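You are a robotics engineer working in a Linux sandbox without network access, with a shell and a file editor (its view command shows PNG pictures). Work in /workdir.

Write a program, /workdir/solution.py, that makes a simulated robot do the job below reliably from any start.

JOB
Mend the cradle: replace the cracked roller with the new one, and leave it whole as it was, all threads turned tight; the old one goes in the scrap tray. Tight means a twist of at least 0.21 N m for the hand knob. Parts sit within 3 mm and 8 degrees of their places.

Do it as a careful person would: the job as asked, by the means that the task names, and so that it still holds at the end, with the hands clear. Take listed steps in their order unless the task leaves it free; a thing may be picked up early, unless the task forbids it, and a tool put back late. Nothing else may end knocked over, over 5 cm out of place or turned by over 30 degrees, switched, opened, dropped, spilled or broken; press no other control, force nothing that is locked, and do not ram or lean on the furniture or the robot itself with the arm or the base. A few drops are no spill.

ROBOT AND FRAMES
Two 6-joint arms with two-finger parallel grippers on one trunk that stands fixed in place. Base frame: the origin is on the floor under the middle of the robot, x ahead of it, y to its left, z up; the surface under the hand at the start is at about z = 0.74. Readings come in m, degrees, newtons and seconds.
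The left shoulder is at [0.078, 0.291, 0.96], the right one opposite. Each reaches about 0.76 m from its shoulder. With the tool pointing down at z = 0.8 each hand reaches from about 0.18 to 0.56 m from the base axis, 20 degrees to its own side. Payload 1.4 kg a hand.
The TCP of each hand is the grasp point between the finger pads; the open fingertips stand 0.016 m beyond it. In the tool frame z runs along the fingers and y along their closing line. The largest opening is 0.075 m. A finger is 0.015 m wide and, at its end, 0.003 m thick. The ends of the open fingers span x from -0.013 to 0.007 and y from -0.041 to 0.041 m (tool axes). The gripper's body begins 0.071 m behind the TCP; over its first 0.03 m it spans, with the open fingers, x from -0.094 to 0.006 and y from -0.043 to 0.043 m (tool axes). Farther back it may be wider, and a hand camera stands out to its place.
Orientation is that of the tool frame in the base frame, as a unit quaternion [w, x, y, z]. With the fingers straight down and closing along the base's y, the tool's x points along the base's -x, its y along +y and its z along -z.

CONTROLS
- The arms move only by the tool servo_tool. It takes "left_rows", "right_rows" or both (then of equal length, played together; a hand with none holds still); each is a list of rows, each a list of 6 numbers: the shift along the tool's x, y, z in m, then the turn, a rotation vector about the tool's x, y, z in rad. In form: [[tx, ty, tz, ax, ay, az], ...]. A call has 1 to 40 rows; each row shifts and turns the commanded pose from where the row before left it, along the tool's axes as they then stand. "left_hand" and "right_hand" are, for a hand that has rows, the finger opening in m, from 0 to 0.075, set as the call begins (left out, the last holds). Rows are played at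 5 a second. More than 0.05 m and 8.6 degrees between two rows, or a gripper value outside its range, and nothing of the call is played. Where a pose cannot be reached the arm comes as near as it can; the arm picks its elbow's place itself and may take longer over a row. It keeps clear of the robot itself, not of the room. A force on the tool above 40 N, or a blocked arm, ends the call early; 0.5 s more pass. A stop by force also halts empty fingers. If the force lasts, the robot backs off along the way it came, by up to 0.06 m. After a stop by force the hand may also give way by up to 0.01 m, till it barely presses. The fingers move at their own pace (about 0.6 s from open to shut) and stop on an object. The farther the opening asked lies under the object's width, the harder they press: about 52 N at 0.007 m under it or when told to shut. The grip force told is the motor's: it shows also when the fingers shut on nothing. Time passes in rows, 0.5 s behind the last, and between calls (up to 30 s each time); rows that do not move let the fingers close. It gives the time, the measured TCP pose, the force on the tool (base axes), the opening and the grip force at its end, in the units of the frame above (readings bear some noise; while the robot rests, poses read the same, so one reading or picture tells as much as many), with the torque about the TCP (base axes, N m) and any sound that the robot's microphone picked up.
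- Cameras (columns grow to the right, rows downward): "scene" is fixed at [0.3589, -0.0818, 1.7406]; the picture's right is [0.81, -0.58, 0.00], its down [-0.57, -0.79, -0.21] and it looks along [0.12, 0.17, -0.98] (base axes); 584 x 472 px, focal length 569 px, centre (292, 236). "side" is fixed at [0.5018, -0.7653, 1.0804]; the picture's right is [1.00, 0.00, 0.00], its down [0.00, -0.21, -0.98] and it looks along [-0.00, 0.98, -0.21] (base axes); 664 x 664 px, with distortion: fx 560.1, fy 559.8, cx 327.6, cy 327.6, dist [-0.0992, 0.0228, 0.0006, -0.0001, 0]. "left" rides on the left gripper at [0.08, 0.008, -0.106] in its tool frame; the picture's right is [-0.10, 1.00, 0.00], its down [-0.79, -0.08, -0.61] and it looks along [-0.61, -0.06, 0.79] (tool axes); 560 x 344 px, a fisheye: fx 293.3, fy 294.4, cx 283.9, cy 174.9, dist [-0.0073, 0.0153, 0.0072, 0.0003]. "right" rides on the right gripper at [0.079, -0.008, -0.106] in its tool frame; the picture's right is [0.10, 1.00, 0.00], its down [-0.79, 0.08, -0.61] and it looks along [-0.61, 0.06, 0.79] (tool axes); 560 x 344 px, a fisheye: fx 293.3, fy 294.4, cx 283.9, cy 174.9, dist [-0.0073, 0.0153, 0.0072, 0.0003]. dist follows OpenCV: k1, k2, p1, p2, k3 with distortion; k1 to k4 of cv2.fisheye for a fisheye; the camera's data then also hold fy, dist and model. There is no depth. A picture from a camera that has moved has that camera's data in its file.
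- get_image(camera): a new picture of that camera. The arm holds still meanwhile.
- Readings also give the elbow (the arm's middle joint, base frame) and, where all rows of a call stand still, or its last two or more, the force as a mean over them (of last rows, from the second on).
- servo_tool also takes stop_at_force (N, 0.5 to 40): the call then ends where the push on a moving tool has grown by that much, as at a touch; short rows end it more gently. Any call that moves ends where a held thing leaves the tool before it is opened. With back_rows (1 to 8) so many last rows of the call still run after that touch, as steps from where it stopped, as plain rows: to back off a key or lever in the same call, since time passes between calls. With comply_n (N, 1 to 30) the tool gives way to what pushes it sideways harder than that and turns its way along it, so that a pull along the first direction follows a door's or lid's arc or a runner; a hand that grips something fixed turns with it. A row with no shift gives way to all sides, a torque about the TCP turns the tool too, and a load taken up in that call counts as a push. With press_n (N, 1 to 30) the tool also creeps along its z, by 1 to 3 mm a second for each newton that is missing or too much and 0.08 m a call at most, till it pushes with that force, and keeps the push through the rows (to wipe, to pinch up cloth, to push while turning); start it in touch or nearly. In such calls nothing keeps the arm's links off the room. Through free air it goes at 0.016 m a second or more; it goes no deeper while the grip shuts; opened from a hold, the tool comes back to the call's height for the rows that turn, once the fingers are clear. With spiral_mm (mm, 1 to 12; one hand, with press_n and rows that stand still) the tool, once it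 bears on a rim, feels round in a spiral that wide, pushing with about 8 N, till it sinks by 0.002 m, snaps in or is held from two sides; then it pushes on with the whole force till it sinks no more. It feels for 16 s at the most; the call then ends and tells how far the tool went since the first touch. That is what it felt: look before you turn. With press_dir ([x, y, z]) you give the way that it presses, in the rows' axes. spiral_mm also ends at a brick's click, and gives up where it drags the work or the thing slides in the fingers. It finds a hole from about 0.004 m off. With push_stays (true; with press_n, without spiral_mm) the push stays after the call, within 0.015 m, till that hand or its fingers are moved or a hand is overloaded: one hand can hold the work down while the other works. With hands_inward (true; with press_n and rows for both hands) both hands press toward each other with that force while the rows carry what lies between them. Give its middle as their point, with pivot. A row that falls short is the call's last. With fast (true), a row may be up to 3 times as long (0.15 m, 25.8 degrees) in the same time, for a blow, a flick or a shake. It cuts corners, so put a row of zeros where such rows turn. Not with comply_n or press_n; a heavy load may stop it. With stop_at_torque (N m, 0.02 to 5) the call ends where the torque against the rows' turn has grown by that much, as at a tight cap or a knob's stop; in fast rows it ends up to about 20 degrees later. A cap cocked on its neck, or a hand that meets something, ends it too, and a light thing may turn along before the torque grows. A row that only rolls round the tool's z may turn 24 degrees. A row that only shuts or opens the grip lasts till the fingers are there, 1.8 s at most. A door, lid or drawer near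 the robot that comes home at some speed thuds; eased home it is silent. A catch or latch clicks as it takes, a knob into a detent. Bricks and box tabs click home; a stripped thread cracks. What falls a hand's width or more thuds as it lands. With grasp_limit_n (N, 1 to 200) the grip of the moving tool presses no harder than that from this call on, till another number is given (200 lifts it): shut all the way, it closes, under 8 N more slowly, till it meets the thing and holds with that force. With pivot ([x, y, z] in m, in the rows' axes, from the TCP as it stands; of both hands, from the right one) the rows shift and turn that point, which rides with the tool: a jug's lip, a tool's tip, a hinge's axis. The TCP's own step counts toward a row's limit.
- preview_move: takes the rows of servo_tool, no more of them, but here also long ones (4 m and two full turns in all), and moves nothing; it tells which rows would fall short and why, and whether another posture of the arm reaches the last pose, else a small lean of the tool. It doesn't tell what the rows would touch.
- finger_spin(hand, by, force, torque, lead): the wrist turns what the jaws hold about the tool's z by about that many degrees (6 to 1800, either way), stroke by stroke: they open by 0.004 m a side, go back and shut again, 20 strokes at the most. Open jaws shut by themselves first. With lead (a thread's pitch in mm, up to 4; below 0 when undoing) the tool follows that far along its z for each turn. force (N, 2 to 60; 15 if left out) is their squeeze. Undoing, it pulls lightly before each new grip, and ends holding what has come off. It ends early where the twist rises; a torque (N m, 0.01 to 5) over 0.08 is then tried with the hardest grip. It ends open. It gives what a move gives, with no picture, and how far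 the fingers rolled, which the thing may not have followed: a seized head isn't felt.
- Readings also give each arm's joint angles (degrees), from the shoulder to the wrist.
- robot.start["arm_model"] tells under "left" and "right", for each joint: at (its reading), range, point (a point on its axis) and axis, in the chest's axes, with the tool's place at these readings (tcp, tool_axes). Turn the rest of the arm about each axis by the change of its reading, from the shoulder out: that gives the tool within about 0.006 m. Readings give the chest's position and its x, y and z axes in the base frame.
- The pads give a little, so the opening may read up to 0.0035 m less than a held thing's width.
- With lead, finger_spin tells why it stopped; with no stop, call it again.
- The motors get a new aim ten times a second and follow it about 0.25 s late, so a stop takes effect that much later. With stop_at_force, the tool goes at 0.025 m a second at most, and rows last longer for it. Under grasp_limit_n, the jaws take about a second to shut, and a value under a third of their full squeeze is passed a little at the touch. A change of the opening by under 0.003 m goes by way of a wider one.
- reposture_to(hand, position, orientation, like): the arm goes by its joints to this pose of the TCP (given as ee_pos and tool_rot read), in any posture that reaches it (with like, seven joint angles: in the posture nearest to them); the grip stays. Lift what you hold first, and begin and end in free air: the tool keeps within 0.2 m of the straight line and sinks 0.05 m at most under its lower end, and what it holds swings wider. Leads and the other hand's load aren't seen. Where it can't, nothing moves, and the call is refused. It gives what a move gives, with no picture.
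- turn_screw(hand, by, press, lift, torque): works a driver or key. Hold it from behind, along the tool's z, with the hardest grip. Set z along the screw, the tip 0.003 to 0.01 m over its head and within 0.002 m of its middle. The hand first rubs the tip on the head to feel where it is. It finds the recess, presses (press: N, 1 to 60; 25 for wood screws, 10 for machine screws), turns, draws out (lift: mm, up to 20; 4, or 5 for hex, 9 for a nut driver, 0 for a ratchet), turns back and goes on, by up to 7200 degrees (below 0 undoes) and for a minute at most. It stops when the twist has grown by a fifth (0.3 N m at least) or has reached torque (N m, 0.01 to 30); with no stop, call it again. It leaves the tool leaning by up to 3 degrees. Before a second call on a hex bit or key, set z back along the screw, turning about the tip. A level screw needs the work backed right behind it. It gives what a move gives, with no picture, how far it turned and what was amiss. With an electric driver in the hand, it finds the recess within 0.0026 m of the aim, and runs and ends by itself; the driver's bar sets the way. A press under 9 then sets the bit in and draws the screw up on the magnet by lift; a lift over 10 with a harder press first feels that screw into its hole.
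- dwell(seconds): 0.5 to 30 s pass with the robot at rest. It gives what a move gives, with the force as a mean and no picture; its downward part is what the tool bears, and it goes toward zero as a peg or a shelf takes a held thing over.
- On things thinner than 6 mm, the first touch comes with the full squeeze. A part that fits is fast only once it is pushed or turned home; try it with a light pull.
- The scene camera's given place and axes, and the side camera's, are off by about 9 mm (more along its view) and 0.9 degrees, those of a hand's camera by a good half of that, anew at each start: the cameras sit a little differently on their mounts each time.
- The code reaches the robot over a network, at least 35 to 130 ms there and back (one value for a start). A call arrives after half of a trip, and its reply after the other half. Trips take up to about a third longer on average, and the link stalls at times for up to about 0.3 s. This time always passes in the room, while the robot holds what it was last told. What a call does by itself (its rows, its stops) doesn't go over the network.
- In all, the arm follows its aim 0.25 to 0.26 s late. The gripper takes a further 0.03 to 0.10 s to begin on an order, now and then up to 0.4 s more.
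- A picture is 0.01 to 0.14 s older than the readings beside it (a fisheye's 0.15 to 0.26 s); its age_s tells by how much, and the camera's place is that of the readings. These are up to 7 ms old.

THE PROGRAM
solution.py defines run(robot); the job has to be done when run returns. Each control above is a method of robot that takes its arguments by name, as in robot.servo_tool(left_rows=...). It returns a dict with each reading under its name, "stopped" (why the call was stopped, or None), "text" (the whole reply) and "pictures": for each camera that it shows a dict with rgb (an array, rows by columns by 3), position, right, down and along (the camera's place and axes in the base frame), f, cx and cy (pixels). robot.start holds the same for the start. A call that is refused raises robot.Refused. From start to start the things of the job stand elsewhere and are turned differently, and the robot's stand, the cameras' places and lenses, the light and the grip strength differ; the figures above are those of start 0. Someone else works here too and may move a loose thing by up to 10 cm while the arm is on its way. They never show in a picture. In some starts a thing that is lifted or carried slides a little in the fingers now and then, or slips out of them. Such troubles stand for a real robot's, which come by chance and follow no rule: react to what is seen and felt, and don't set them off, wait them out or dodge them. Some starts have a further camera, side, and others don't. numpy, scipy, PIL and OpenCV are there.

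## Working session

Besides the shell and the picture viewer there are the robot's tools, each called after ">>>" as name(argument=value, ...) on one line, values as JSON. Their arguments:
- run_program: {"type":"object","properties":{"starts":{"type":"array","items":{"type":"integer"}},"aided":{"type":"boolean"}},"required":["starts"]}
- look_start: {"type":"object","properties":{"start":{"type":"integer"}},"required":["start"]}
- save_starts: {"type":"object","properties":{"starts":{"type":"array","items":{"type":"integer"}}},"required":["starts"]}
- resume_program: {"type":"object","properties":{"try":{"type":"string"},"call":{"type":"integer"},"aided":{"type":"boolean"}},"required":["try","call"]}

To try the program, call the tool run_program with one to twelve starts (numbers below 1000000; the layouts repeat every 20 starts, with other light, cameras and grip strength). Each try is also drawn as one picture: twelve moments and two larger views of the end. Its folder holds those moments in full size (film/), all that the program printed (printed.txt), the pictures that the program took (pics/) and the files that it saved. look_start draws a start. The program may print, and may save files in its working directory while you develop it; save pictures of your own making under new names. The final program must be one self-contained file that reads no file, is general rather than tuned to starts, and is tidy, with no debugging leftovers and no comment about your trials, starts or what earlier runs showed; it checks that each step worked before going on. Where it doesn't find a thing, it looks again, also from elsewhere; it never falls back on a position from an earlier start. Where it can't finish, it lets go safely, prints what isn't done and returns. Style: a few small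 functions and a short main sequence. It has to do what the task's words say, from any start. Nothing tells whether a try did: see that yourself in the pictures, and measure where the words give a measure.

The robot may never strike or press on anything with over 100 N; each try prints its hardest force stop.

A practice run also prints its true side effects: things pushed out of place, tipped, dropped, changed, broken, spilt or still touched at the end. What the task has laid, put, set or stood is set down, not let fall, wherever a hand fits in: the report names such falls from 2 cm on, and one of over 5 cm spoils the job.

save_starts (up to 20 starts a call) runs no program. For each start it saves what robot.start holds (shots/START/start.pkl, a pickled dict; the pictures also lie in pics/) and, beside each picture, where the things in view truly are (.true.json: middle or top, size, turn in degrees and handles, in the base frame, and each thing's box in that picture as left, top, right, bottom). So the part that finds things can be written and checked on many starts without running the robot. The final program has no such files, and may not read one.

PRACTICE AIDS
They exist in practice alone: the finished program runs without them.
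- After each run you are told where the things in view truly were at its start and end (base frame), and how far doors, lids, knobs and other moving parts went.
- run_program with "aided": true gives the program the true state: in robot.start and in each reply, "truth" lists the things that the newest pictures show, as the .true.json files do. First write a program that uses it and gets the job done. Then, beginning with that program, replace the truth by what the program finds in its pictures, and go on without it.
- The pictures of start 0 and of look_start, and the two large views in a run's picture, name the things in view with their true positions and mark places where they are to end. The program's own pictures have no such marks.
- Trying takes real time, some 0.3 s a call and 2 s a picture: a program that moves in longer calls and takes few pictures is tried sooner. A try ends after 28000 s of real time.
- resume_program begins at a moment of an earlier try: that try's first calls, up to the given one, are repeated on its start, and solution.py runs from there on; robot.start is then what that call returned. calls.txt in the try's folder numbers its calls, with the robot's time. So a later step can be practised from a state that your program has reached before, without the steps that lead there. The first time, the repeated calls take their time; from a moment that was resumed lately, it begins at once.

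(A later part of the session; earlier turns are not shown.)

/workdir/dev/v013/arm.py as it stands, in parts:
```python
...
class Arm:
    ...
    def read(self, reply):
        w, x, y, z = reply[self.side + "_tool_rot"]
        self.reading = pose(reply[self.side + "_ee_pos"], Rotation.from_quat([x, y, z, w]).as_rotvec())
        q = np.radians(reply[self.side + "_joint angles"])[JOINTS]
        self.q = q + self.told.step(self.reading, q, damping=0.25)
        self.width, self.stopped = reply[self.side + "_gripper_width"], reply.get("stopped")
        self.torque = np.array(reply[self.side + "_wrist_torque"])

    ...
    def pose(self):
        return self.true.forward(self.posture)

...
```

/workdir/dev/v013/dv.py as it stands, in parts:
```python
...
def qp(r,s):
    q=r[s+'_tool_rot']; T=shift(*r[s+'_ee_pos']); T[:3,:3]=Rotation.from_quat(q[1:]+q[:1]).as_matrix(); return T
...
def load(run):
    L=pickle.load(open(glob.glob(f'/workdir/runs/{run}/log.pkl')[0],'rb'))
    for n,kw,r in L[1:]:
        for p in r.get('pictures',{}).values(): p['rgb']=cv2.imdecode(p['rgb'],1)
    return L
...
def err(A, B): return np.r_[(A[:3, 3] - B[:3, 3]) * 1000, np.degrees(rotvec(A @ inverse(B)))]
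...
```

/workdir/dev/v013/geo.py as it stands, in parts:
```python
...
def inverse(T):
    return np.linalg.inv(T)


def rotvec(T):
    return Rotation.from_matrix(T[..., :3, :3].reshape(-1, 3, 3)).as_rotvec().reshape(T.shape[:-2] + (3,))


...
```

```bash
cd /workdir/dev; for s in 1 3; do echo "=== $s"; grep -v -E "land|sink|File|\^|~|^    [a-z]| cal |stroke " ../runs/013_start$s/notes.txt | cut -c1-150 | awk '/scrap_old/{c++} c<2' | tail -n +22; done
```

```text
=== 1
[28 67s]    plan put the keeper frame aside 2.3
[28 67s] STEP lay_new_roller_ready
[28 67s]    direct 2.4
[28 67s] STEP unscrew
[28 67s]    plan turn the hand knob 2.5
[28 67s]    strokes left 35 -85.0 35.0
[28 67s]    travel right [886.76   0.    25.  ] [  98.   -516.46 1020.  ]
[29 80s]    travel left [866.63 100.    23.96] [518.95  81.94 866.63]
[31 86s]    look cradle 0.97 206 [ 0.01  0.31  0.5   0.   -0.11  0.3 ]
[33 89s]    look cradle 0.89 229 [ 0.55 -0.46 -0.19 -0.   -0.15 -0.05]
[94 273s]    pull 1.7
[99 285s]    pull 1.6
[104 297s]    pull 11.1
[106 299s]    hand hand knob 0.87 63 [-3.36 -0.15 -0.22 -0.22 -0.86  0.04]
[106 299s]    plan put the hand knob aside 2.7
[106 299s]    travel left [871.41   0.    25.  ] [431.93 -59.86 787.41]
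[107 303s]       arrived [-9.03 -2.88  0.5  -0.26  0.1  -1.29]
[114 312s]    laid hand knob dz 2.7 | truth-me [16. 16.] yaw 26 foot 0.740 tilt 0
[114 312s] STEP unscrew
[114 312s]    plan turn the hand knob 0.0
[114 312s]    strokes left 0 -125.0 55.0
[114 312s]    travel left [868.6   0.   24.2] [364.47 139.69 879.38]
[116 316s]    look cradle 0.74 320 [-3.05  0.36 -0.79  0.22  0.45 -0.44]
[118 319s]    look cradle 0.66 218 [ 0.09 -0.1  -0.78 -0.12  0.13  0.1 ]
[153 425s]    pull 0.3
[158 437s]    pull 7.3
[160 438s]    hand hand knob 0.95 42 [-1.94 -0.06  1.67 -0.03  1.38  0.03]
[160 438s]    plan put the hand knob aside 0.7
[160 438s]    travel left [865.12   0.    25.  ] [280.06 142.98 793.12]
[161 445s]       arrived [-4.95 -0.29 -1.6   0.3   0.62 -0.86]
[168 454s]    laid hand knob dz 1.3 | truth-me [22. 14.] yaw -68 foot 0.740 tilt 0
[168 454s] STEP lift_frame_off
[168 454s]    plan put the keeper frame aside 2.3
[168 454s] take keeper frame left [  1.  -74.   30.5] tool z [-0.01  0.   -1.  ] | truth-me [21. 12.] yaw -0 foot 0.792 tilt 0
[168 454s]    travel left [813.46 100.    25.  ] [484.71 171.47 881.21]
[170 459s]    look cradle 0.89 352 [ 6.51 -0.04  3.19 -0.24 -0.71 -0.22]
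[172 462s]    look cradle 0.87 310 [-3.96  0.94 -3.23  0.28  0.47  0.17]
[174 465s]    width 0.0079 | truth-me [18. 10.] yaw -0 foot 0.792 tilt 0
[175 468s]    risen [ 1.82  0.5   0.41  1.12 -0.65 -0.11]
[178 472s]    hand keeper frame 0.90 273 [ 1.37 -0.94  1.24  0.17 -0.16  0.12]
[178 472s]    lifted | truth-me [19. 11.] yaw -0 foot 0.822 tilt 1
[178 472s]    plan put the keeper frame aside 2.3
[178 472s]    travel left [957.74 200.    24.53] [247.71 539.76 801.74]
[179 481s]       arrived [-6.01  0.31  2.28 -0.1   0.55  1.17]
[187 491s]    laid keeper frame dz 2.3 | truth-me [28.  9.] yaw -0 foot 0.740 tilt 0
[187 491s] STEP scrap_old_roller
[187 491s]    plan carry the cracked roller to its place 3.4
[187 491s] take cracked roller left [ -0. -33.   6.] tool z [-0.  0. -1.] | truth-me [18. 11.] yaw -0 foot 0.752 tilt 15
[187 491s]    travel left [826.97 150.    22.88] [472.53 133.83 847.26]
[189 500s]    look cradle 0.95 408 [-3.    1.43 -0.18 -0.22 -0.06  0.04]
[191 502s]    look cradle 0.92 377 [ 0.66 -0.72  0.08  0.15  0.    0.04]
[195 510s]    width 0.0423 | truth-me [20. 10.] yaw -1 foot 0.757 tilt 2
[195 510s] TROUBLE the fingers are not on the cracked roller
=== 3
[28 67s]    plan put the keeper frame aside 3.1
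[28 67s] STEP lay_new_roller_ready
[28 67s]    direct 8.9
[28 67s]    plan reach the new roller 7.4
[28 67s] take new roller right [-5.32 40.36  5.91] tool z [ 0.75  0.41 -0.53] | truth-me [-3. 11.] yaw 0 foot 0.736 tilt 9
[28 67s]    travel right [860.94   0.    23.83] [ 672.55 -148.93  800.94]
[30 80s]    look new roller 0.86 51 [-3.18 -0.87  6.43  0.29  3.34 -0.02]
[32 82s]    look new roller 0.98 43 [-0.45  0.28  0.19  0.02  0.13  0.07]
[35 88s]    width 0.0423 | truth-me [-1. 20.] yaw 8 foot 0.737 tilt 10
[35 88s] TROUBLE the fingers are not on the new roller
[35 88s] STEP lay_new_roller_ready
[38 92s]    travel right [866.35   0.    25.  ] [  98.2  -516.56 1020.  ]
[40 100s]    find cradle 0.03 0.86 0.93 638 | truth-me [-2.  7.] yaw 1 foot 0.740 tilt 0
[40 100s]    find scrap tray 0.03 0.62 0.95 177 | truth-me [-4.  5.] yaw 0 foot 0.740 tilt 0
[40 100s]    find new roller 0.03 0.83 1.00 100 | truth-me [-4. 10.] yaw 1 foot 0.734 tilt 14
[40 100s]    direct 12.4
[40 100s]    plan reach the new roller 10.9
[40 100s] take new roller right [-6.43 40.36  4.67] tool z [ 0.68  0.6  -0.42] | truth-me [-4. 10.] yaw 1 foot 0.734 tilt 14
[40 100s]    travel right [805.11   0.    23.2 ] [ 675.35 -157.15  793.11]
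[42 113s]    look new roller 0.82 56 [-3.35 -0.95  6.22 -0.11  2.87 -0.03]
[44 115s]    look new roller 0.91 47 [ 0.61  0.14 -0.14 -0.01 -0.01 -0.12]
[48 124s]    width 0.0383 | truth-me [-4. 22.] yaw 2 foot 0.731 tilt 39
[49 126s]    risen [ -8.64  -4.29 -28.95  -1.38   4.03  -1.15]
[53 133s]    hand new roller 1.00 41 [ 7.72 -0.1   5.34  0.05 -0.09 -0.02]
[53 133s]    lifted | truth-me [-1. 10.] yaw 3 foot 0.753 tilt 40
[53 133s]    plan bring the new roller nearer 4.1
[53 133s]    travel right [905.28   0.    22.89] [386.47 220.74 810.68]
[54 141s]       arrived [-11.74   4.94  -4.07  -0.44   0.57   2.21]
[60 151s]    laid new roller dz 9.6 | truth-me [-8. -5.] yaw 6 foot 0.735 tilt 101
[60 151s] STEP unscrew
[60 151s]    plan turn the hand knob 4.8
[60 151s]    strokes left 35 -55.0 5.0
[60 151s]    travel right [838.2    0.    24.48] [  98.2  -516.56 1020.  ]
[62 161s]    travel left [866.63  50.    25.  ] [564.52  47.84 866.63]
[64 167s]    look cradle 0.91 237 [-1.12  1.02 -1.45 -0.   -0.16  0.23]
[66 170s]    look cradle 0.82 264 [-0.03  0.18 -0.47  0.06  0.04  0.05]
[88 214s] TROUBLE the fingers are not on the hand knob
[88 214s] STEP unscrew
[89 216s] STOP stopped in row 4 (left hand): the arm was blocked (hand on something outside); the commanded pose is now the measured one
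[89 216s] TROUBLE the left arm stopped in row 4 (left hand): the arm was blocked (hand on something outside); the commanded pose is now the measured o
[89 216s] STEP unscrew
[92 220s]    travel left [865.5  100.    22.92] [  98.2   516.76 1020.  ]
[94 226s]    find cradle 0.03 0.83 0.93 637 | truth-me [-2.  8.] yaw 1 foot 0.740 tilt 0
[94 226s]    find scrap tray 0.03 0.62 0.95 177 | truth-me [-4.  5.] yaw 0 foot 0.740 tilt 0
[94 226s]    find new roller 0.03 0.88 1.00 100 | truth-me [-3.  6.] yaw 0 foot 0.735 tilt 101
[94 226s]    plan turn the hand knob 4.8
[94 226s]    strokes left 35 -55.0 5.0
[94 226s]    travel left [867.46  50.    25.  ] [564.79  47.12 867.46]
[96 234s]    look cradle 0.88 175 [ 2.57  4.82 -0.84 -0.1   0.07  0.09]
[101 244s]    look cradle 0.83 273 [-3.42 -3.49 -1.2  -0.18 -0.02 -0.02]
[190 454s]    pull 2.1
[195 464s]    pull 2.4
[200 473s]    pull 2.1
[206 485s]    pull 2.1
[211 495s]    pull 1.9
[216 505s]    pull 12.0
[218 506s]    hand hand knob 0.87 63 [-0.95 -0.05 -0.73 -0.84 -0.99  0.11]
[218 506s]    plan put the hand knob aside 2.4
[218 506s]    travel left [860.35   0.    25.  ] [597.14 185.03 788.35]
[219 511s]       arrived [ 0.58  4.63 -5.11  0.4   1.28  0.08]
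[227 521s]    laid hand knob dz -4.7 | truth-me [4. 5.] yaw 38 foot 0.740 tilt 0
[227 521s] STEP unscrew
[227 521s]    plan turn the hand knob 0.0
[227 521s]    strokes left 0 -125.0 55.0
[227 521s]    travel left [821.96 150.    23.03] [397.17  60.25 877.49]
[229 526s]    look cradle 0.75 353 [-2.87 -0.19  0.16  0.45  0.45 -0.22]
[232 530s]    look cradle 0.72 263 [ 0.53 -2.1   0.6  -0.19 -0.44  0.02]
[269 638s]    pull 0.2
[274 650s]    pull 0.2
[279 661s]    pull 7.9
[281 663s]    hand hand knob 0.95 44 [-3.15 -0.05  0.63  0.02 -0.12  0.01]
[281 663s]    plan put the hand knob aside 0.7
[281 663s]    travel left [864.14   0.    25.  ] [317.88 116.43 792.14]
[282 666s]       arrived [ 3.9   1.91 -2.44  0.02  0.54  0.17]
[291 678s]    laid hand knob dz -3.5 | truth-me [3. 7.] yaw 60 foot 0.740 tilt 0
[291 678s] STEP lift_frame_off
[291 678s]    plan put the keeper frame aside 3.3
[291 678s] take keeper frame left [  2.1  -74.    30.28] tool z [ 0.14 -0.02 -0.99] | truth-me [2. 8.] yaw -0 foot 0.792 tilt 0
[291 678s]    travel left [830.05  50.    24.56] [496.73 118.06 880.4 ]
[293 683s]    look cradle 0.88 365 [-0.15  3.59 -2.48  0.04  0.49 -0.4 ]
[296 688s]    look cradle 0.87 340 [ 1.29 -0.97 -0.45 -0.1  -0.21  0.23]
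[298 692s]    width 0.0078 | truth-me [1. 5.] yaw 0 foot 0.792 tilt 0
[299 694s]    risen [ -2.46   1.48 -10.27   1.25   0.8    0.09]
[303 701s]    hand keeper frame 0.88 285 [ 0.85 -0.91  0.36  0.58 -0.65 -0.16]
[303 701s]    lifted | truth-me [1. 6.] yaw -0 foot 0.822 tilt 1
[303 701s]    plan put the keeper frame aside 3.0
[303 701s]    travel left [872.76 200.    25.  ] [347.96 526.12 800.76]
[304 708s]       arrived [10.19 -0.84 -2.31 -1.86  0.47  0.56]
[313 720s]    laid keeper frame dz -4.3 | truth-me [20.  5.] yaw 2 foot 0.740 tilt 0
[313 720s] STEP scrap_old_roller
[313 720s]    plan carry the cracked roller to its place 3.5
[313 720s] take cracked roller left [ -0. -33.   6.] tool z [-0.01 -0.   -1.  ] | truth-me [-0.  6.] yaw 1 foot 0.752 tilt 15
[313 720s]    travel left [811.81  50.    24.45] [503.13  78.71 844.22]
[315 728s]    look cradle 0.87 443 [-3.99  0.93  0.33  0.19  0.    0.04]
[317 730s]    look cradle 0.86 395 [ 1.63  0.23 -0.01 -0.11 -0.07  0.15]
[320 736s]    width 0.0426 | truth-me [2. 5.] yaw 1 foot 0.751 tilt 22
[320 736s] TROUBLE the fingers are not on the cracked roller
```

```bash
cd /workdir/dev; sed -n '/^\[6[4-9] /,/^\[92 /p' ../runs/013_start3/notes.txt | cut -c1-150; echo ======9;  grep -v -E "File|\^|~|^    [a-z]| cal " ../runs/013_start9/notes.txt | cut -c1-150 | awk '/TROUBLE/{c++} c<3' | tail -n +27
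```

```text
[64 167s]    look cradle 0.91 237 [-1.12  1.02 -1.45 -0.   -0.16  0.23]
[65 170s]       land [-0.01  0.13 -0.95 -0.17  0.13  0.04] q3 70
[66 170s]    look cradle 0.82 264 [-0.03  0.18 -0.47  0.06  0.04  0.05]
[67 172s]       land [-1.33  1.4  -1.48  0.1   0.07 -0.19] q3 65
[68 175s]       land [ 0.28 -0.56 -0.98 -0.06  0.07  0.06] q3 64
[70 179s]       land [-0.16  0.39  0.76 -0.04  0.08 -0.  ] q3 56
[71 182s]    stroke 0.0305 [-1.35  0.51  0.33  0.07  1.01 -1.44] true [0.2 0.6 0. ] yaw 58 tilt 0
[73 187s]       land [ 1.06 -0.01  0.29 -0.17 -0.11 -0.19] q3 56
[74 189s]    stroke 0.0285 [-0.99  0.52 -0.55  0.22  0.86 -2.74] true [0.2 0.6 0. ] yaw -60 tilt 0
[76 194s]       land [-3.51  1.18 -3.06  0.37  0.55 -0.12] q3 57
[77 196s]       land [ 2.24 -1.36  2.73 -0.17 -0.46  0.05] q3 55
[78 198s]    stroke 0.0302 [ 1.21  0.56  2.19  0.28  0.16 -2.84] true [0.2 0.6 1. ] yaw -2 tilt 0
[80 201s]       land [  5.14 -15.7   15.8   -3.76   1.75  80.12] q3 17
[81 202s]       land [-7.39 -8.87  0.16 -0.05  3.29 81.2 ] q3 17
[82 203s]       land [ -1.01 -13.56  15.68  -3.35   2.71  82.35] q3 19
[83 204s]    stroke 0.0297 [ 10.23 -18.08  24.68  -6.65  -2.04  22.75] true [0.2 0.6 1. ] yaw 0 tilt 0
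[85 207s]       land [ -3.63 -10.29  -0.08 -12.8    9.32 103.15] q3 26
[86 208s]       land [ -4.17  -8.15 -11.56 -14.19  10.43 107.29] q3 28
[87 208s]       land [ -3.75  -6.28 -13.88 -15.49  11.34 110.46] q3 28
[88 214s] TROUBLE the fingers are not on the hand knob
[88 214s] STEP unscrew
[89 216s] STOP stopped in row 4 (left hand): the arm was blocked (hand on something outside); the commanded pose is now the measured one
[89 216s] TROUBLE the left arm stopped in row 4 (left hand): the arm was blocked (hand on something outside); the commanded pose is now the measured o
[89 216s] STEP unscrew
[92 220s]    travel left [865.5  100.    22.92] [  98.2   516.76 1020.  ]
======9
[28 67s]    strokes right 40 5.0 65.0
[28 67s]    travel right [862.95   0.    24.06] [557.56 -28.21 862.95]
[30 75s]    look cradle 0.83 351 [ 1.59 -2.28 -1.52 -0.51  0.11 -0.53]
[31 78s]       land [-1.01 -1.93 -5.85 -0.48  0.49 -0.22] q3 64
[32 78s]    look cradle 0.76 314 [-0.94  0.32 -1.08 -0.11 -0.07  0.07]
[33 80s]       land [ 2.15 -0.97  3.36  0.25 -0.22 -0.03] q3 55
[34 83s]       land [-1.94  0.66 -4.69 -0.04 -0.04 -0.25] q3 57
[35 85s]       land [-3.97 -2.79 -8.19 -0.85  1.13  0.04] q3 56
[37 90s]       land [ 1.4   2.93  4.19  0.5  -0.68  0.06] q3 48
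[38 92s]       land [ 2.08 -0.68  5.27  0.25 -0.05  0.12] q3 47
[39 94s]       land [-2.27 -2.22 -2.43 -0.31  0.87  0.21] q3 48
[40 97s]    stroke 0.0294 [-1.42  1.39 -2.23  0.41  0.03 -1.09] true [-0.2  0.1  0. ] yaw 62 tilt 0
[42 103s]       land [ 2.41  0.71  1.69  0.39 -0.58 -0.26] q3 48
[43 105s]    stroke 0.0299 [ 0.53  4.4   0.67  0.41  0.3  -2.9 ] true [-0.2  0.1  0. ] yaw -60 tilt 0
[45 108s]       land [ 5.07 -5.6  -4.19 -1.35 -0.49 67.14] q3 22
[46 108s]       land [ 0.91 -6.94 -1.54 -1.29  0.   68.71] q3 21
[47 109s]       land [ 0.86 -7.08 -1.4  -1.47 -0.14 69.22] q3 21
[48 110s]    stroke 0.0291 [-0.59 -0.19 -2.02 -1.38 -1.62  9.57] true [-0.2  0.1  0. ] yaw -59 tilt 0
[50 113s]       land [-0.63 -9.62 -3.5  -2.19  0.16 70.47] q3 20
[51 113s]       land [-0.88 -9.43 -3.33 -2.24 -0.   70.97] q3 20
[52 114s]       land [-3.12 -9.93 -5.02 -2.48  0.51 71.56] q3 17
[53 116s]    stroke 0.0291 [-2.22 -2.7  -2.13 -2.31 -2.33 11.9 ] true [-0.1 -1.7  0. ] yaw -58 tilt 0
[55 118s]       land [ -4.34 -11.73  -3.68  -4.21  -0.28  74.89] q3 18
[56 118s]       land [ -5.26 -12.53  -4.24  -4.55  -0.22  75.61] q3 18
[57 119s]       land [ -6.02 -13.22  -4.73  -4.9   -0.2   76.32] q3 18
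[58 125s]    stroke 0.0316 [-5.48 -7.19 -3.72 -3.23 -2.16 13.65] true [-0.5 -0.8  0. ] yaw -63 tilt 0
[60 127s]       land [ -7.17 -15.59  -5.7   -7.    -1.16  80.38] q3 19
[61 128s]       land [ -7.09 -15.71  -5.84  -7.3   -1.35  80.94] q3 18
[62 129s]       land [ -7.29 -16.16  -6.12  -7.83  -1.56  81.89] q3 18
[63 131s] TROUBLE the fingers are not on the hand knob
[63 131s] STEP unscrew
[66 135s]    travel right [864.71   0.    23.11] [  98.3  -516.56 1020.  ]
[68 136s]    find cradle 0.03 0.82 0.82 637 | truth-me [ 4. 19.] yaw -1 foot 0.740 tilt 0
[68 136s]    find scrap tray 0.03 0.61 0.99 202 | truth-me [ 7. 21.] yaw -0 foot 0.740 tilt 0
[68 136s]    find new roller 0.03 0.83 0.99 100 | truth-me [ 1. 22.] yaw 1 foot 0.734 tilt 14
[68 136s]    plan turn the hand knob 7.4
[68 136s]    strokes right 40 5.0 65.0
[68 136s]    travel right [863.99   0.    25.  ] [557.39 -27.54 863.99]
[71 142s]    look cradle 0.90 40 [-5.02  8.42  4.23  0.14  0.33 -1.43]
[73 145s]       land [-221.41  -27.07   63.6   -19.1   -29.49  114.52] q3 106
[74 146s]       land [-223.61  -24.62   63.67  -19.05  -29.66  115.  ] q3 106
[75 146s]       land [-224.32  -24.53   62.33  -19.19  -29.86  115.04] q3 106
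[76 147s]       land [-223.93  -24.04   62.57  -19.23  -30.07  115.01] q3 106
[77 147s]    look cradle 0.88 39 [ 0.55 -0.22  0.77 -0.03 -0.26  0.  ]
[79 150s]       land [-239.39  -31.6    83.83  -19.88  -30.78  115.05] q3 107
[80 150s]       land [-239.41  -31.24   83.94  -19.98  -30.95  115.24] q3 107
[81 151s]       land [-240.33  -32.13   83.36  -20.1   -31.06  115.2 ] q3 107
[84 156s]       land [-241.52   31.76   57.51  -23.44  -24.87  105.5 ] q3 119
[85 158s]       land [-248.77  -51.29   68.66  -44.43  -29.67  140.04] q3 123
[87 161s]       land [-248.03  -57.16   58.41  -38.9   -28.67  136.26] q3 124
[88 162s] TROUBLE the fingers are not on the hand knob
[88 162s] STEP unscrew
[91 166s]    travel right [909.23   0.    25.  ] [  98.3  -516.56 1020.  ]
[93 174s]    find cradle 0.03 0.85 0.95 637 | truth-me [ 4. 20.] yaw -1 foot 0.740 tilt 0
[93 174s]    find scrap tray 0.03 0.60 0.99 202 
[93 174s]    find new roller 0.03 0.81 0.98 100 | truth-me [ 1. 22.] yaw 1 foot 0.734 tilt 14
[93 174s]    plan turn the hand knob 7.4
[93 174s]    strokes right 40 5.0 65.0
[93 174s]    travel right [863.99   0.    25.  ] [557.35 -28.13 863.99]
[95 184s]    look cradle 0.72 302 [ 1.61 -1.04 -1.47 -0.34 -0.26 -0.25]
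[96 187s]       land [ -6.91  -3.43 -12.69  -0.16  -2.3    2.67] q3 73
[97 189s]       land [-14.39 -10.27 -16.95  -1.99   0.18   2.27] q3 72
[98 191s]       land [-20.19 -17.6  -22.6   -3.29   2.23   1.36] q3 72
[99 193s]       land [-22.44 -17.47 -23.03  -3.1    2.91   1.67] q3 72
[100 193s]    look cradle 0.72 269 [-3.09 -1.78 -1.25 -0.5   0.59 -0.1 ]
[101 196s]       land [-18.86 -14.51  -5.15  -2.77   0.62   1.6 ] q3 65
[102 198s]       land [-18.96 -14.79  -4.99  -2.45   0.9    2.  ] q3 65
[103 200s]       land [-19.98 -15.1   -5.14  -2.86   1.33   1.93] q3 64
[105 205s]       land [-16.8  -10.96  -5.32  -2.49  -1.07   1.89] q3 63
[106 207s]       land [-16.36 -12.59  -4.92  -1.93  -0.73   2.11] q3 63
[107 209s]       land [-16.28 -13.61  -5.1   -2.16  -0.67   1.82] q3 63
```

```bash
cd /workdir/dev; cat > u4.py <<'E'
import pickle,sys,numpy as np,re
np.set_printoptions(precision=1,suppress=True,linewidth=200)
run=sys.argv[1]; L=pickle.load(open(f'/workdir/runs/{run}/log.pkl','rb'))
for i in range(int(sys.argv[2]),int(sys.argv[3])):
    n,kw,r=L[i]
    if n!='servo_tool': print(i,n); continue
    side='left' if 'left_rows' in kw else 'right'; rows=np.array(kw[side+'_rows'])
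    print(i,side,len(rows),{k:v for k,v in kw.items() if 'rows' not in k},r['time_s'],np.array(r[side+'_joint angles'])[[0,1,3,4,5,6]],'F',np.array(r[side+'_wrist_force']),'w %.1f'%(r[side+'_gripper_width']*1000),'|',r['text'].split('time_s')[0][:int(sys.argv[4]) if len(sys.argv)>4 else 200].replace('\n',' '))
E
python u4.py 013_start3 72 90 400; python u4.py 013_start9 41 49 400
```

```text
72 left 10 {'left_hand': 0.05, 'fast': True} 184.7 [ 22.7  58.3  55.9  31.3  71.  -28. ] F [-6.9  1.9  0.6] w 49.6 | 
73 left 7 {} 186.7 [ 23.1  59.2  55.8  30.1  70.7 -28.5] F [0.5 1.4 1.4] w 49.6 | 
74 left 7 {'left_hand': 0, 'fast': True} 188.8 [ 29.8  59.7  54.5  32.  106.1  25.9] F [-4.7  4.4  0.4] w 28.5 | 
75 left 11 {'left_hand': 0.05, 'fast': True} 191.8 [ 22.9  58.3  55.9  30.8  72.  -26.6] F [-7.1  2.4 -0.5] w 49.8 | 
76 left 7 {} 193.8 [ 23.2  58.8  56.9  30.1  71.1 -28.4] F [-1.1  1.9  1.1] w 49.8 | 
77 left 9 {} 196.2 [ 23.2  59.1  55.5  30.1  71.  -28.2] F [1.2 0.5 0.9] w 49.8 | 
78 left 7 {'left_hand': 0, 'fast': True} 198.4 [ 29.8  59.4  54.7  31.4 106.4  25.6] F [-4.7  4.1  1.4] w 30.2 | 
79 left 11 {'left_hand': 0.05, 'fast': True} 199.8 [ 29.8  59.7  53.9  32.2 107.6  27.7] F [-0.9  0.6  0.5] w 50.3 | 
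80 left 24 {} 201.2 [ 31.   76.3  16.8  59.1 114.5  50.7] F [-0.8  0.6  1.1] w 50.3 | 
81 left 27 {} 201.9 [ 31.1  77.7  16.6  62.2 114.6  51.9] F [-1.3  1.   0.6] w 50.3 | 
82 left 29 {} 202.7 [ 31.1  75.2  18.5  60.3 114.7  53.4] F [-2.5  1.7  2.4] w 50.4 | 
83 left 13 {'left_hand': 0, 'fast': True} 203.9 [ 31.4  73.   21.9  55.8 114.8  54.3] F [-4.9  2.8  3.4] w 29.7 | 
84 left 12 {'left_hand': 0.05, 'fast': True} 205.3 [ 31.5  73.   26.6  55.4 114.9  54.3] F [-11.5   6.7  -2.4] w 49.5 | 
85 left 31 {} 206.7 [ 29.9  72.9  25.9  60.3 113.3  77.4] F [-13.6   7.5   0.5] w 50.2 | 
86 left 35 {} 207.5 [ 29.6  72.9  28.4  59.2 113.1  82. ] F [-25.9  17.4  -0.6] w 49.0 | 
87 left 37 {} 208.3 [ 29.3  73.1  28.3  59.8 112.7  85.5] F [-20.   12.4  -1.6] w 49.1 | 
88 left 16 {'left_hand': 0, 'fast': True} 214.1 [ 29.2  73.3  28.   59.6 111.9  90.6] F [-14.7   9.2   0. ] w 36.8 | 
89 left 8 {} 215.6 [ 28.7  74.1  27.6  62.3 109.9 104.5] F [ 4.  -1.7  2.4] w 34.8 | 
41 right 10 {'right_hand': 0.05, 'fast': True} 100.6 [ 34.6  64.4  47.   30.2 108.1  25.4] F [-5.8 -4.8  0.1] w 50.1 | 
42 right 8 {} 102.8 [ 34.4  64.5  48.3  28.6 108.4  26. ] F [ 0.8 -0.3  1.3] w 50.1 | 
43 right 7 {'right_hand': 0, 'fast': True} 105.1 [ 26.5  69.1  38.6  36.7  67.4 -25.9] F [-4.  -0.3 -0.8] w 29.9 | 
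44 right 10 {'right_hand': 0.05, 'fast': True} 106.5 [ 26.3  69.1  38.5  36.9  66.  -27.8] F [-2.2 -2.  -0.5] w 49.8 | 
45 right 25 {} 107.6 [ 25.9  77.1  22.5  48.6  63.3 -37.1] F [-2.9 -1.1 -0.1] w 49.9 | 
46 right 24 {} 108.4 [ 25.8  77.2  21.4  50.8  62.5 -38.7] F [-3.4 -0.9  0.4] w 50.2 | 
47 right 26 {} 109.2 [ 25.8  77.4  20.9  51.2  62.4 -39.3] F [-0.6  1.4  0. ] w 50.2 | 
48 right 11 {'right_hand': 0, 'fast': True} 110.5 [ 25.7  78.7  18.4  51.9  62.8 -39.7] F [-2.3  0.1  0.4] w 29.1 | 
```

```bash
cd /workdir/dev; python - <<'E'
import pickle,numpy as np
np.set_printoptions(precision=3,suppress=True,linewidth=200)
L=pickle.load(open('/workdir/runs/013_start3/log.pkl','rb'))
for i in (75,79,80): 
    r=L[i][2]; print(i,r['stopped'],[k for k in r if not k.startswith(('left','right'))]); print(r['text'][:1500].split('truth')[0][:900]); print(np.array(L[i][1]['left_rows'])[:12]*[1e3,1e3,1e3,57.3,57.3,57.3])
E
```

```text
75 None ['stopped', 'text', 'time_s', 'chest position', 'chest axes', 'truth', 'pictures']
time_s: 191.8
left_ee_pos: [0.5975, 0.0378, 0.8352]
left_tool_rot: [0.301, 0.437, 0.836, -0.139]
left_wrist_force: [-7.1, 2.4, -0.5]
left_wrist_torque: [-0.01, -0.03, 0.04]
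left_gripper_width: 0.0498
left_finger_force: 0.0
left_joint angles: [22.9, 58.3, 0.0, 55.9, 30.8, 72.0, -26.6]
left_elbow: [0.285, 0.2041, 1.0987]
right_ee_pos: [0.0919, -0.5021, 1.0187]
right_tool_rot: [-0.01, 0.636, 0.772, -0.001]
right_wrist_force: [-0.3, -0.6, 0.0]
right_wrist_torque: [-0.05, 0.03, -0.02]
right_gripper_width: 0.043
right_finger_force: 0.1
right_joint angles: [-80.1, -3.9, 0.0, 99.7, 85.0, 90.8, -1.1]
right_elbow: [0.0567, -0.2992, 1.222]
left joints allow a turn about the tool's z of: [90.0, -150.0]
chest position: [-0.0, 0.0001, 0.96]
chest axes: [[1.0, 0.0, 0.0], [0.0, 1.0, 0.0], [0.0, 0.0, 1.0]]
[[  0.     -0.     -0.      0.     -0.      0.   ]
 [-15.392  -2.904 -14.583   1.625  -1.324   0.53 ]
 [-15.381  -2.731 -14.651   1.596  -1.375   0.562]
 [ -5.222  -0.671  -5.584  -0.968  -0.83   -1.939]
 [  2.72    8.048   9.527   6.131   0.272   7.674]
 [ -0.368   1.201  -0.615   4.839  -0.255   7.146]
 [ -0.341   1.13   -0.416   4.824  -0.232   7.126]
 [ -0.318   1.098  -0.202   4.817  -0.21    7.102]
 [ 28.661  -0.104  19.54    5.578   4.505   6.461]
 [ -0.239   0.942   0.026   4.877  -0.209   6.992]
 [ -0.211   0.964   0.144   4.87   -0.213   6.964]]
79 None ['stopped', 'text', 'time_s', 'chest position', 'chest axes', 'truth', 'pictures']
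time_s: 199.8
left_ee_pos: [0.5946, 0.0292, 0.8312]
left_tool_rot: [0.325, -0.027, 0.945, -0.012]
left_wrist_force: [-0.9, 0.6, 0.5]
left_wrist_torque: [0.0, -0.01, 0.02]
left_gripper_width: 0.0503
left_finger_force: 0.0
left_joint angles: [29.8, 59.7, 0.0, 53.9, 32.2, 107.6, 27.7]
left_elbow: [0.2741, 0.181, 1.0952]
left hand out of reach, approached as far as the arm can: row 1 (row 1: the arm can't take that pose from this posture; short by 0.0 m and 3.0 degrees)
right_ee_pos: [0.0919, -0.5018, 1.0187]
right_tool_rot: [-0.01, 0.636, 0.772, -0.001]
right_wrist_force: [1.1, -1.1, 0.4]
right_wrist_torque: [0.01, 0.02, 0.0]
right_gripper_width: 0.043
right_finger_force: 0.0
right_joint angles: [-80.1, -3.9, 0.0, 99.7, 85.0, 90.8, -1.1]
right_elbow: [0.0567, -0.2992, 1.222]
left joints allow a turn about the tool's z of: [150.0, -90.0]
chest position: [-0.0, 0.0001, 0.96]
chest axes: [[1.0
[[ -0.     -0.      0.     -0.     -0.     -0.   ]
 [-17.125  -3.018 -15.147   1.659  -1.68    0.567]
 [-17.198  -2.777 -15.166   1.616  -1.737   0.6  ]
 [ -1.854  -0.621  -4.542  -1.025  -0.119  -2.021]
 [  2.668   8.072   9.501   6.13    0.269   7.68 ]
 [ -0.391   1.206  -0.631   4.838  -0.255   7.15 ]
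 [ -0.354   1.141  -0.432   4.823  -0.231   7.129]
 [ -0.322   1.11   -0.218   4.815  -0.209   7.104]
 [ 28.758  -0.055  19.538   5.574   4.51    6.454]
 [ -0.224   0.951   0.011   4.875  -0.207   6.991]
 [ -0.187   0.966   0.131   4.868  -0.212   6.962]]
80 None ['stopped', 'text', 'time_s', 'chest position', 'chest axes', 'truth', 'pictures']
time_s: 201.2
left_ee_pos: [0.6038, 0.0175, 0.8447]
left_tool_rot: [0.312, -0.213, 0.926, 0.002]
left_wrist_force: [-0.8, 0.6, 1.1]
left_wrist_torque: [-0.02, 0.08, 0.0]
left_gripper_width: 0.0503
left_finger_force: 0.6
left_joint angles: [31.0, 76.3, 0.0, 16.8, 59.1, 114.5, 50.7]
left_elbow: [0.2964, 0.155, 1.0253]
left hand out of reach, approached as far as the arm can: row 4 (row 4: the arm can't take that pose from this posture; short by 0.003 m and 6.0 degrees)
right_ee_pos: [0.0918, -0.5017, 1.0186]
right_tool_rot: [-0.01, 0.636, 0.772, 0.0]
right_wrist_force: [0.3, -0.8, 0.5]
right_wrist_torque: [-0.05, 0.02, -0.04]
right_gripper_width: 0.043
right_finger_force: 0.0
right_joint angles: [-80.1, -3.9, 0.0, 99.7, 85.0, 90.8, -1.1]
right_elbow: [0.0567, -0.2992, 1.222]
left joints allow a turn about the tool's z of: [0.0, 0.0]
chest position: [-0.0, 0.0001, 0.96]
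chest axes: [[1.0, 0
[[-0.813 -0.667 -1.111 -3.851  1.537 -6.142]
 [-1.501 -0.712 -1.379 -4.026  0.986 -6.173]
 [-2.166 -0.816 -1.635 -4.123  0.42  -6.209]
 [-2.81  -0.974 -1.883 -4.142 -0.151 -6.251]
 [-3.438 -1.18  -2.128 -4.083 -0.715 -6.297]
 [-4.052 -1.433 -2.374 -3.949 -1.262 -6.349]
 [-4.658 -1.734 -2.623 -3.745 -1.782 -6.405]
 [-5.257 -2.084 -2.878 -3.475 -2.265 -6.464]
 [-0.539  0.88  -0.643  3.087 -0.17   4.487]
 [-0.484  0.846 -0.604  3.077 -0.161  4.481]
 [-0.425  0.819 -0.561  3.068 -0.151  4.473]
 [-0.365  0.797 -0.514  3.062 -0.141  4.465]]
```

```bash
cd /workdir/dev; python - <<'E'
import pickle,numpy as np,glob,re
np.set_printoptions(precision=1,suppress=True,linewidth=200)
first=True
for f in sorted(glob.glob('/workdir/runs/01[123]_start*/log.pkl')):
    L=pickle.load(open(f,'rb'))
    if first: print(L[0][2]['arm_model']['left']['range'],L[0][2]['arm_model']['right']['range']); first=False
    c=0; prev=-9
    for i,(n,kw,r) in enumerate(L):
        if n!='servo_tool': continue
        extra=[l for l in r['text'].split('\n') if not re.match(r'(time_s|left_|right_|chest|(left|right) joints allow|truth)',l) and l.strip()]
        extra=[e for e in extra if 'reach' in e or 'short' in e]
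        if extra:
            side='left' if 'left_rows' in kw else 'right'; c+=1
            if i>prev+3 and c<30: print(f.split('/')[3],i,side,len(kw[side+'_rows']),{k:v for k,v in kw.items() if 'rows' not in k},np.array(L[i-1][2].get(side+'_joint angles',[0]*7))[[0,1,3,4,5,6]],np.array(r[side+'_joint angles'])[[0,1,3,4,5,6]],extra[0][55:200])
            prev=i
E
```

```text
[[-148.0, 173.0], [-88.0, 118.0], [0.0, 0.0], [2.0, 175.0], [-88.0, 88.0], [2.0, 178.0], [-118.0, 118.0]] [[-148.0, 173.0], [-88.0, 118.0], [0.0, 0.0], [2.0, 175.0], [-88.0, 88.0], [2.0, 178.0], [-118.0, 118.0]]
013_start11 384 left 13 {'left_hand': 0.05, 'fast': True} [ 42.3  43.8  79.5  58.2  90.4 -81.7] [ 42.3  43.8  79.7  58.2  90.6 -82.3] n: row 1 (row 1: the arm can't take that pose from this posture; short by 0.0 m and 3.0 degrees)
013_start17 200 left 11 {} [0 0 0 0 0 0] [  50.6   40.7  105.2   89.6   90.5 -110. ] n: row 3 (row 3: the arm would meet the robot's body; short by 0.012 m and 5.0 degrees)
013_start17 238 left 9 {} [0 0 0 0 0 0] [-35.    2.8 150.4  -5.1  96.3   5.9] n: row 1 (row 1: the arm would meet the robot's body; short by 0.018 m and 1.0 degrees)
013_start17 361 left 9 {} [-41.4   7.8 148.1  -6.7  86.7   2.4] [-42.6   7.7 148.   -6.7  86.6   2.3] n: row 1 (row 1: the arm would meet the robot's body; short by 0.009 m and 1.0 degrees)
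013_start3 79 left 11 {'left_hand': 0.05, 'fast': True} [ 29.8  59.4  54.7  31.4 106.4  25.6] [ 29.8  59.7  53.9  32.2 107.6  27.7] n: row 1 (row 1: the arm can't take that pose from this posture; short by 0.0 m and 3.0 degrees)
013_start7 326 right 13 {'right_hand': 0.05, 'fast': True} [-0.6 33.5 98.  49.8 91.7 98.5] [-0.6 33.5 98.1 49.9 91.8 99.4] an: row 1 (row 1: the arm can't take that pose from this posture; short by 0.0 m and 3.0 degrees)
013_start7 362 right 16 {} [-125.5   -3.8   93.5   81.3   87.    80. ] [-142.1    1.6   79.3   86.4   84.8   77.5] an: row 3 (row 3: joint 4 at its end (1 is at the shoulder); short by 0.02 m and 3.0 degrees)
013_start9 44 right 10 {'right_hand': 0.05, 'fast': True} [ 26.5  69.1  38.6  36.7  67.4 -25.9] [ 26.3  69.1  38.5  36.9  66.  -27.8] an: row 1 (row 1: the arm can't take that pose from this posture; short by 0.0 m and 3.0 degrees)
```

```bash
cd /workdir/dev; cat > u5.py <<'E'
exec(open('/workdir/dev/dv.py').read())
import re
res=[]
for f in sorted(glob.glob('/workdir/runs/01[123]_start*/log.pkl')):
    L=pickle.load(open(f,'rb'))
    for side in('left','right'):
        C=qp(L[0][2],side); last=L[0][2]
        for i,(n,kw,r) in enumerate(L):
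            if n=='servo_tool' and kw.get(side+'_rows'):
                rows=np.array(kw[side+'_rows']); e=err(C,qp(last,side)); short='out of reach' in r['text']
                res.append((np.linalg.norm(e[3:]),np.linalg.norm(e[:3]),abs(rows[0]).max()<1e-6,kw.get('fast',False),side+'_hand' in kw,short,f.split('/')[3],i))
                if short: break
                for row in rows: C=C@pose(row[:3],row[3:])
                if r['stopped']: C=qp(r,side)
            if side+'_ee_pos' in r: last=r
for z in(True,False):
  for fast in(True,False):
    for hand in(True,False):
        a=sorted([x for x in res if x[2]==z and x[3]==fast and x[4]==hand],reverse=True)
        if a: print('zero',z,'fast',fast,'hand',hand,len(a),[(round(x[0],1),int(x[1]),'SHORT' if x[5] else '') for x in a[:14]])
print([x for x in res if x[5]])
E
python u5.py | sed 's/np.float64//g'
```

```text
zero True fast True hand True 693 [((6.6), 11, ''), ((6.5), 10, ''), ((6.4), 8, ''), ((6.4), 10, ''), ((6.3), 10, ''), ((6.3), 9, ''), ((6.3), 11, ''), ((5.9), 10, ''), ((5.7), 10, ''), ((5.7), 10, ''), ((5.7), 32, ''), ((5.5), 10, ''), ((5.3), 8, ''), ((5.3), 17, '')]
zero True fast False hand True 302 [((5.9), 23, ''), ((4.6), 29, ''), ((4.3), 6, ''), ((3.6), 8, ''), ((3.6), 18, ''), ((3.5), 5, ''), ((3.5), 9, ''), ((3.5), 14, ''), ((3.5), 17, ''), ((3.4), 4, ''), ((3.4), 4, ''), ((3.3), 13, ''), ((3.3), 20, ''), ((3.3), 5, '')]
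zero True fast False hand False 50 [((6.9), 8, ''), ((6.4), 12, ''), ((6.2), 3, ''), ((5.9), 14, ''), ((4.9), 9, ''), ((4.8), 5, ''), ((4.6), 8, ''), ((4.6), 5, ''), ((4.4), 12, ''), ((4.0), 11, ''), ((3.3), 6, ''), ((3.0), 12, ''), ((3.0), 8, ''), ((2.9), 6, '')]
zero False fast True hand False 2 [((1.6), 13, ''), ((1.2), 7, '')]
zero False fast False hand True 4 [((4.2), 6, ''), ((3.9), 7, ''), ((3.6), 8, ''), ((2.9), 4, '')]
zero False fast False hand False 2473 [((10.3), 40, ''), ((10.1), 41, ''), ((9.8), 17, ''), ((8.0), 16, ''), ((8.0), 16, ''), ((7.8), 19, ''), ((7.7), 17, ''), ((7.7), 18, ''), ((7.5), 17, ''), ((7.3), 25, ''), ((6.9), 26, ''), ((6.4), 18, ''), ((6.3), 11, ''), ((6.3), 34, '')]
[((3.663520839047777), (15.101558839611927), np.True_, True, True, True, '013_start11', 384), ((5.092848098302687), (34.84814399417485), np.False_, False, False, True, '013_start17', 200), ((4.282145285499677), (16.532210746378446), np.True_, True, True, True, '013_start3', 79), ((3.7253197275644214), (13.481816384488727), np.True_, True, True, True, '013_start7', 326), ((4.1763075231139535), (15.126998422100227), np.True_, True, True, True, '013_start9', 44)]
```

```bash
cd /workdir/dev; cat > u6.py <<'E'
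exec(open('/workdir/dev/dv.py').read())
res=[]
for f in sorted(glob.glob('/workdir/runs/01[123]_start*/log.pkl')):
    L=pickle.load(open(f,'rb'))
    for side in('left','right'):
        C=qp(L[0][2],side); last=L[0][2]
        for i,(n,kw,r) in enumerate(L):
            if n=='servo_tool' and kw.get(side+'_rows'):
                rows=np.array(kw[side+'_rows']); short='out of reach' in r['text']
                D=inverse(qp(last,side))@C; D2=inverse(qp(r,side))@C
                if abs(rows[0]).max()<1e-6 and side+'_hand' in kw:
                    res.append((kw.get('fast',False),kw[side+'_hand'],short,f.split('/')[3],i,D[:3,3]*1000,np.degrees(rotvec(D)),D2[:3,3]*1000,np.degrees(rotvec(D2)),last[side+'_gripper_width'],np.array(last[side+'_wrist_torque']),np.array(last[side+'_wrist_force'])))
                if short: break
                for row in rows: C=C@pose(row[:3],row[3:])
                if r['stopped']: C=qp(r,side)
            if side+'_ee_pos' in r: last=r
for x in res:
    if x[2]: print(*x)
a=[x for x in res if x[0] and x[1]>0 and not x[2]]
print(len(a))
for key in (lambda x:-np.linalg.norm(x[6][:2]),lambda x:-abs(x[6][2]),lambda x:-np.linalg.norm(x[5])):
    print()
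    for x in sorted(a,key=key)[:6]: print(*x[3:7],*x[9:])
E
python u6.py
```

```text
True 0.05 True 013_start11 384 [-10.71   3.59 -10.02] [-1.99 -1.07  2.89] [-11.5    3.78 -10.6 ] [-2.09 -1.38  2.37] 0.0288 [-0.04 -0.09  0.1 ] [ 4.1 -2.9 -0.3]
True 0.05 True 013_start3 79 [13.55  0.26  9.47] [-3.21  0.95 -2.67] [15.37 -0.88  9.49] [-2.1   1.21 -0.74] 0.0302 [-0.06  0.24 -0.07] [-4.7  4.1  1.4]
True 0.05 True 013_start7 326 [ 8.2   4.25 -9.82] [-1.6   1.59  2.96] [  9.16   4.4  -10.72] [-1.82  1.86  2.07] 0.0301 [-0.15  0.24  0.05] [ 4.2 -0.4 -0.8]
True 0.05 True 013_start9 44 [14.42 -0.87  4.48] [-3.01  1.24 -2.61] [15.55 -1.63  4.55] [-1.81  1.76 -0.67] 0.0299 [-0.08  0.28 -0.06] [-4.  -0.3 -0.8]
379

011_start6 124 [ -4.23 -20.5  -25.3 ] [ 5.05 -2.37 -0.94] 0.0287 [-0.2  -0.17 -0.03] [-2.2 -0.9 -5.9]
011_start6 119 [ -0.89 -16.59 -21.64] [ 4.35  0.87 -1.79] 0.0286 [ 0.01 -0.14 -0.04] [-0.9 -1.3 -6.2]
013_start11 164 [-25.97  -6.46 -15.62] [ 2.23 -3.62  0.5 ] 0.029 [-0.01 -0.07  0.12] [ 7.6  3.1 -2.7]
013_start11 159 [-23.31  -6.18 -14.77] [ 2.65 -2.96  0.76] 0.0307 [ 0.05 -0.14  0.06] [ 6.2  2.  -1.6]
012_start16 122 [ -8.81 -11.8  -20.06] [ 3.2  -2.22  1.15] 0.0308 [-0.16  0.28  0.04] [ 1.5 -1.3 -4.5]
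013_start11 176 [-22.98  -5.38 -11.81] [ 2.11 -3.22  0.02] 0.031 [-0.02  0.06  0.09] [ 5.9  3.1 -2.2]

012_start4 293 [ 0.31  7.48 -8.07] [-1.98  1.06  6.19] 0.0307 [-0.41 -0.47  0.03] [-0.5 -0.4 -1.9]
012_start4 308 [-1.38  6.05 -5.52] [-2.03  0.27  6.08] 0.0289 [-0.31 -0.57  0.05] [-1.5 -0.4 -1.1]
012_start4 299 [-0.65  7.2  -8.03] [-2.21  0.7   6.07] 0.0289 [-0.17 -0.31  0.05] [ 1.6 -0.4 -2.5]
012_start4 302 [-0.85  7.01 -8.22] [-1.85  1.07  6.03] 0.0307 [-0.37 -0.3   0.09] [ 1.4 -0.1 -2. ]
012_start4 320 [-2.44  6.88 -6.16] [-1.84  0.46  5.99] 0.0288 [-0.35 -0.25  0.04] [ 1.1  1.  -0.9]
012_start4 314 [-1.1   7.26 -7.52] [-2.03  1.13  5.89] 0.0306 [-0.46 -0.51  0.07] [ 1.4  0.8 -2.8]

011_start6 124 [ -4.23 -20.5  -25.3 ] [ 5.05 -2.37 -0.94] 0.0287 [-0.2  -0.17 -0.03] [-2.2 -0.9 -5.9]
013_start11 164 [-25.97  -6.46 -15.62] [ 2.23 -3.62  0.5 ] 0.029 [-0.01 -0.07  0.12] [ 7.6  3.1 -2.7]
013_start11 159 [-23.31  -6.18 -14.77] [ 2.65 -2.96  0.76] 0.0307 [ 0.05 -0.14  0.06] [ 6.2  2.  -1.6]
011_start6 119 [ -0.89 -16.59 -21.64] [ 4.35  0.87 -1.79] 0.0286 [ 0.01 -0.14 -0.04] [-0.9 -1.3 -6.2]
013_start11 169 [-22.54  -5.72 -13.65] [ 1.98 -2.72 -0.3 ] 0.03 [-0.09  0.21  0.06] [ 7.1  4.1 -1.2]
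013_start11 176 [-22.98  -5.38 -11.81] [ 2.11 -3.22  0.02] 0.031 [-0.02  0.06  0.09] [ 5.9  3.1 -2.2]
```

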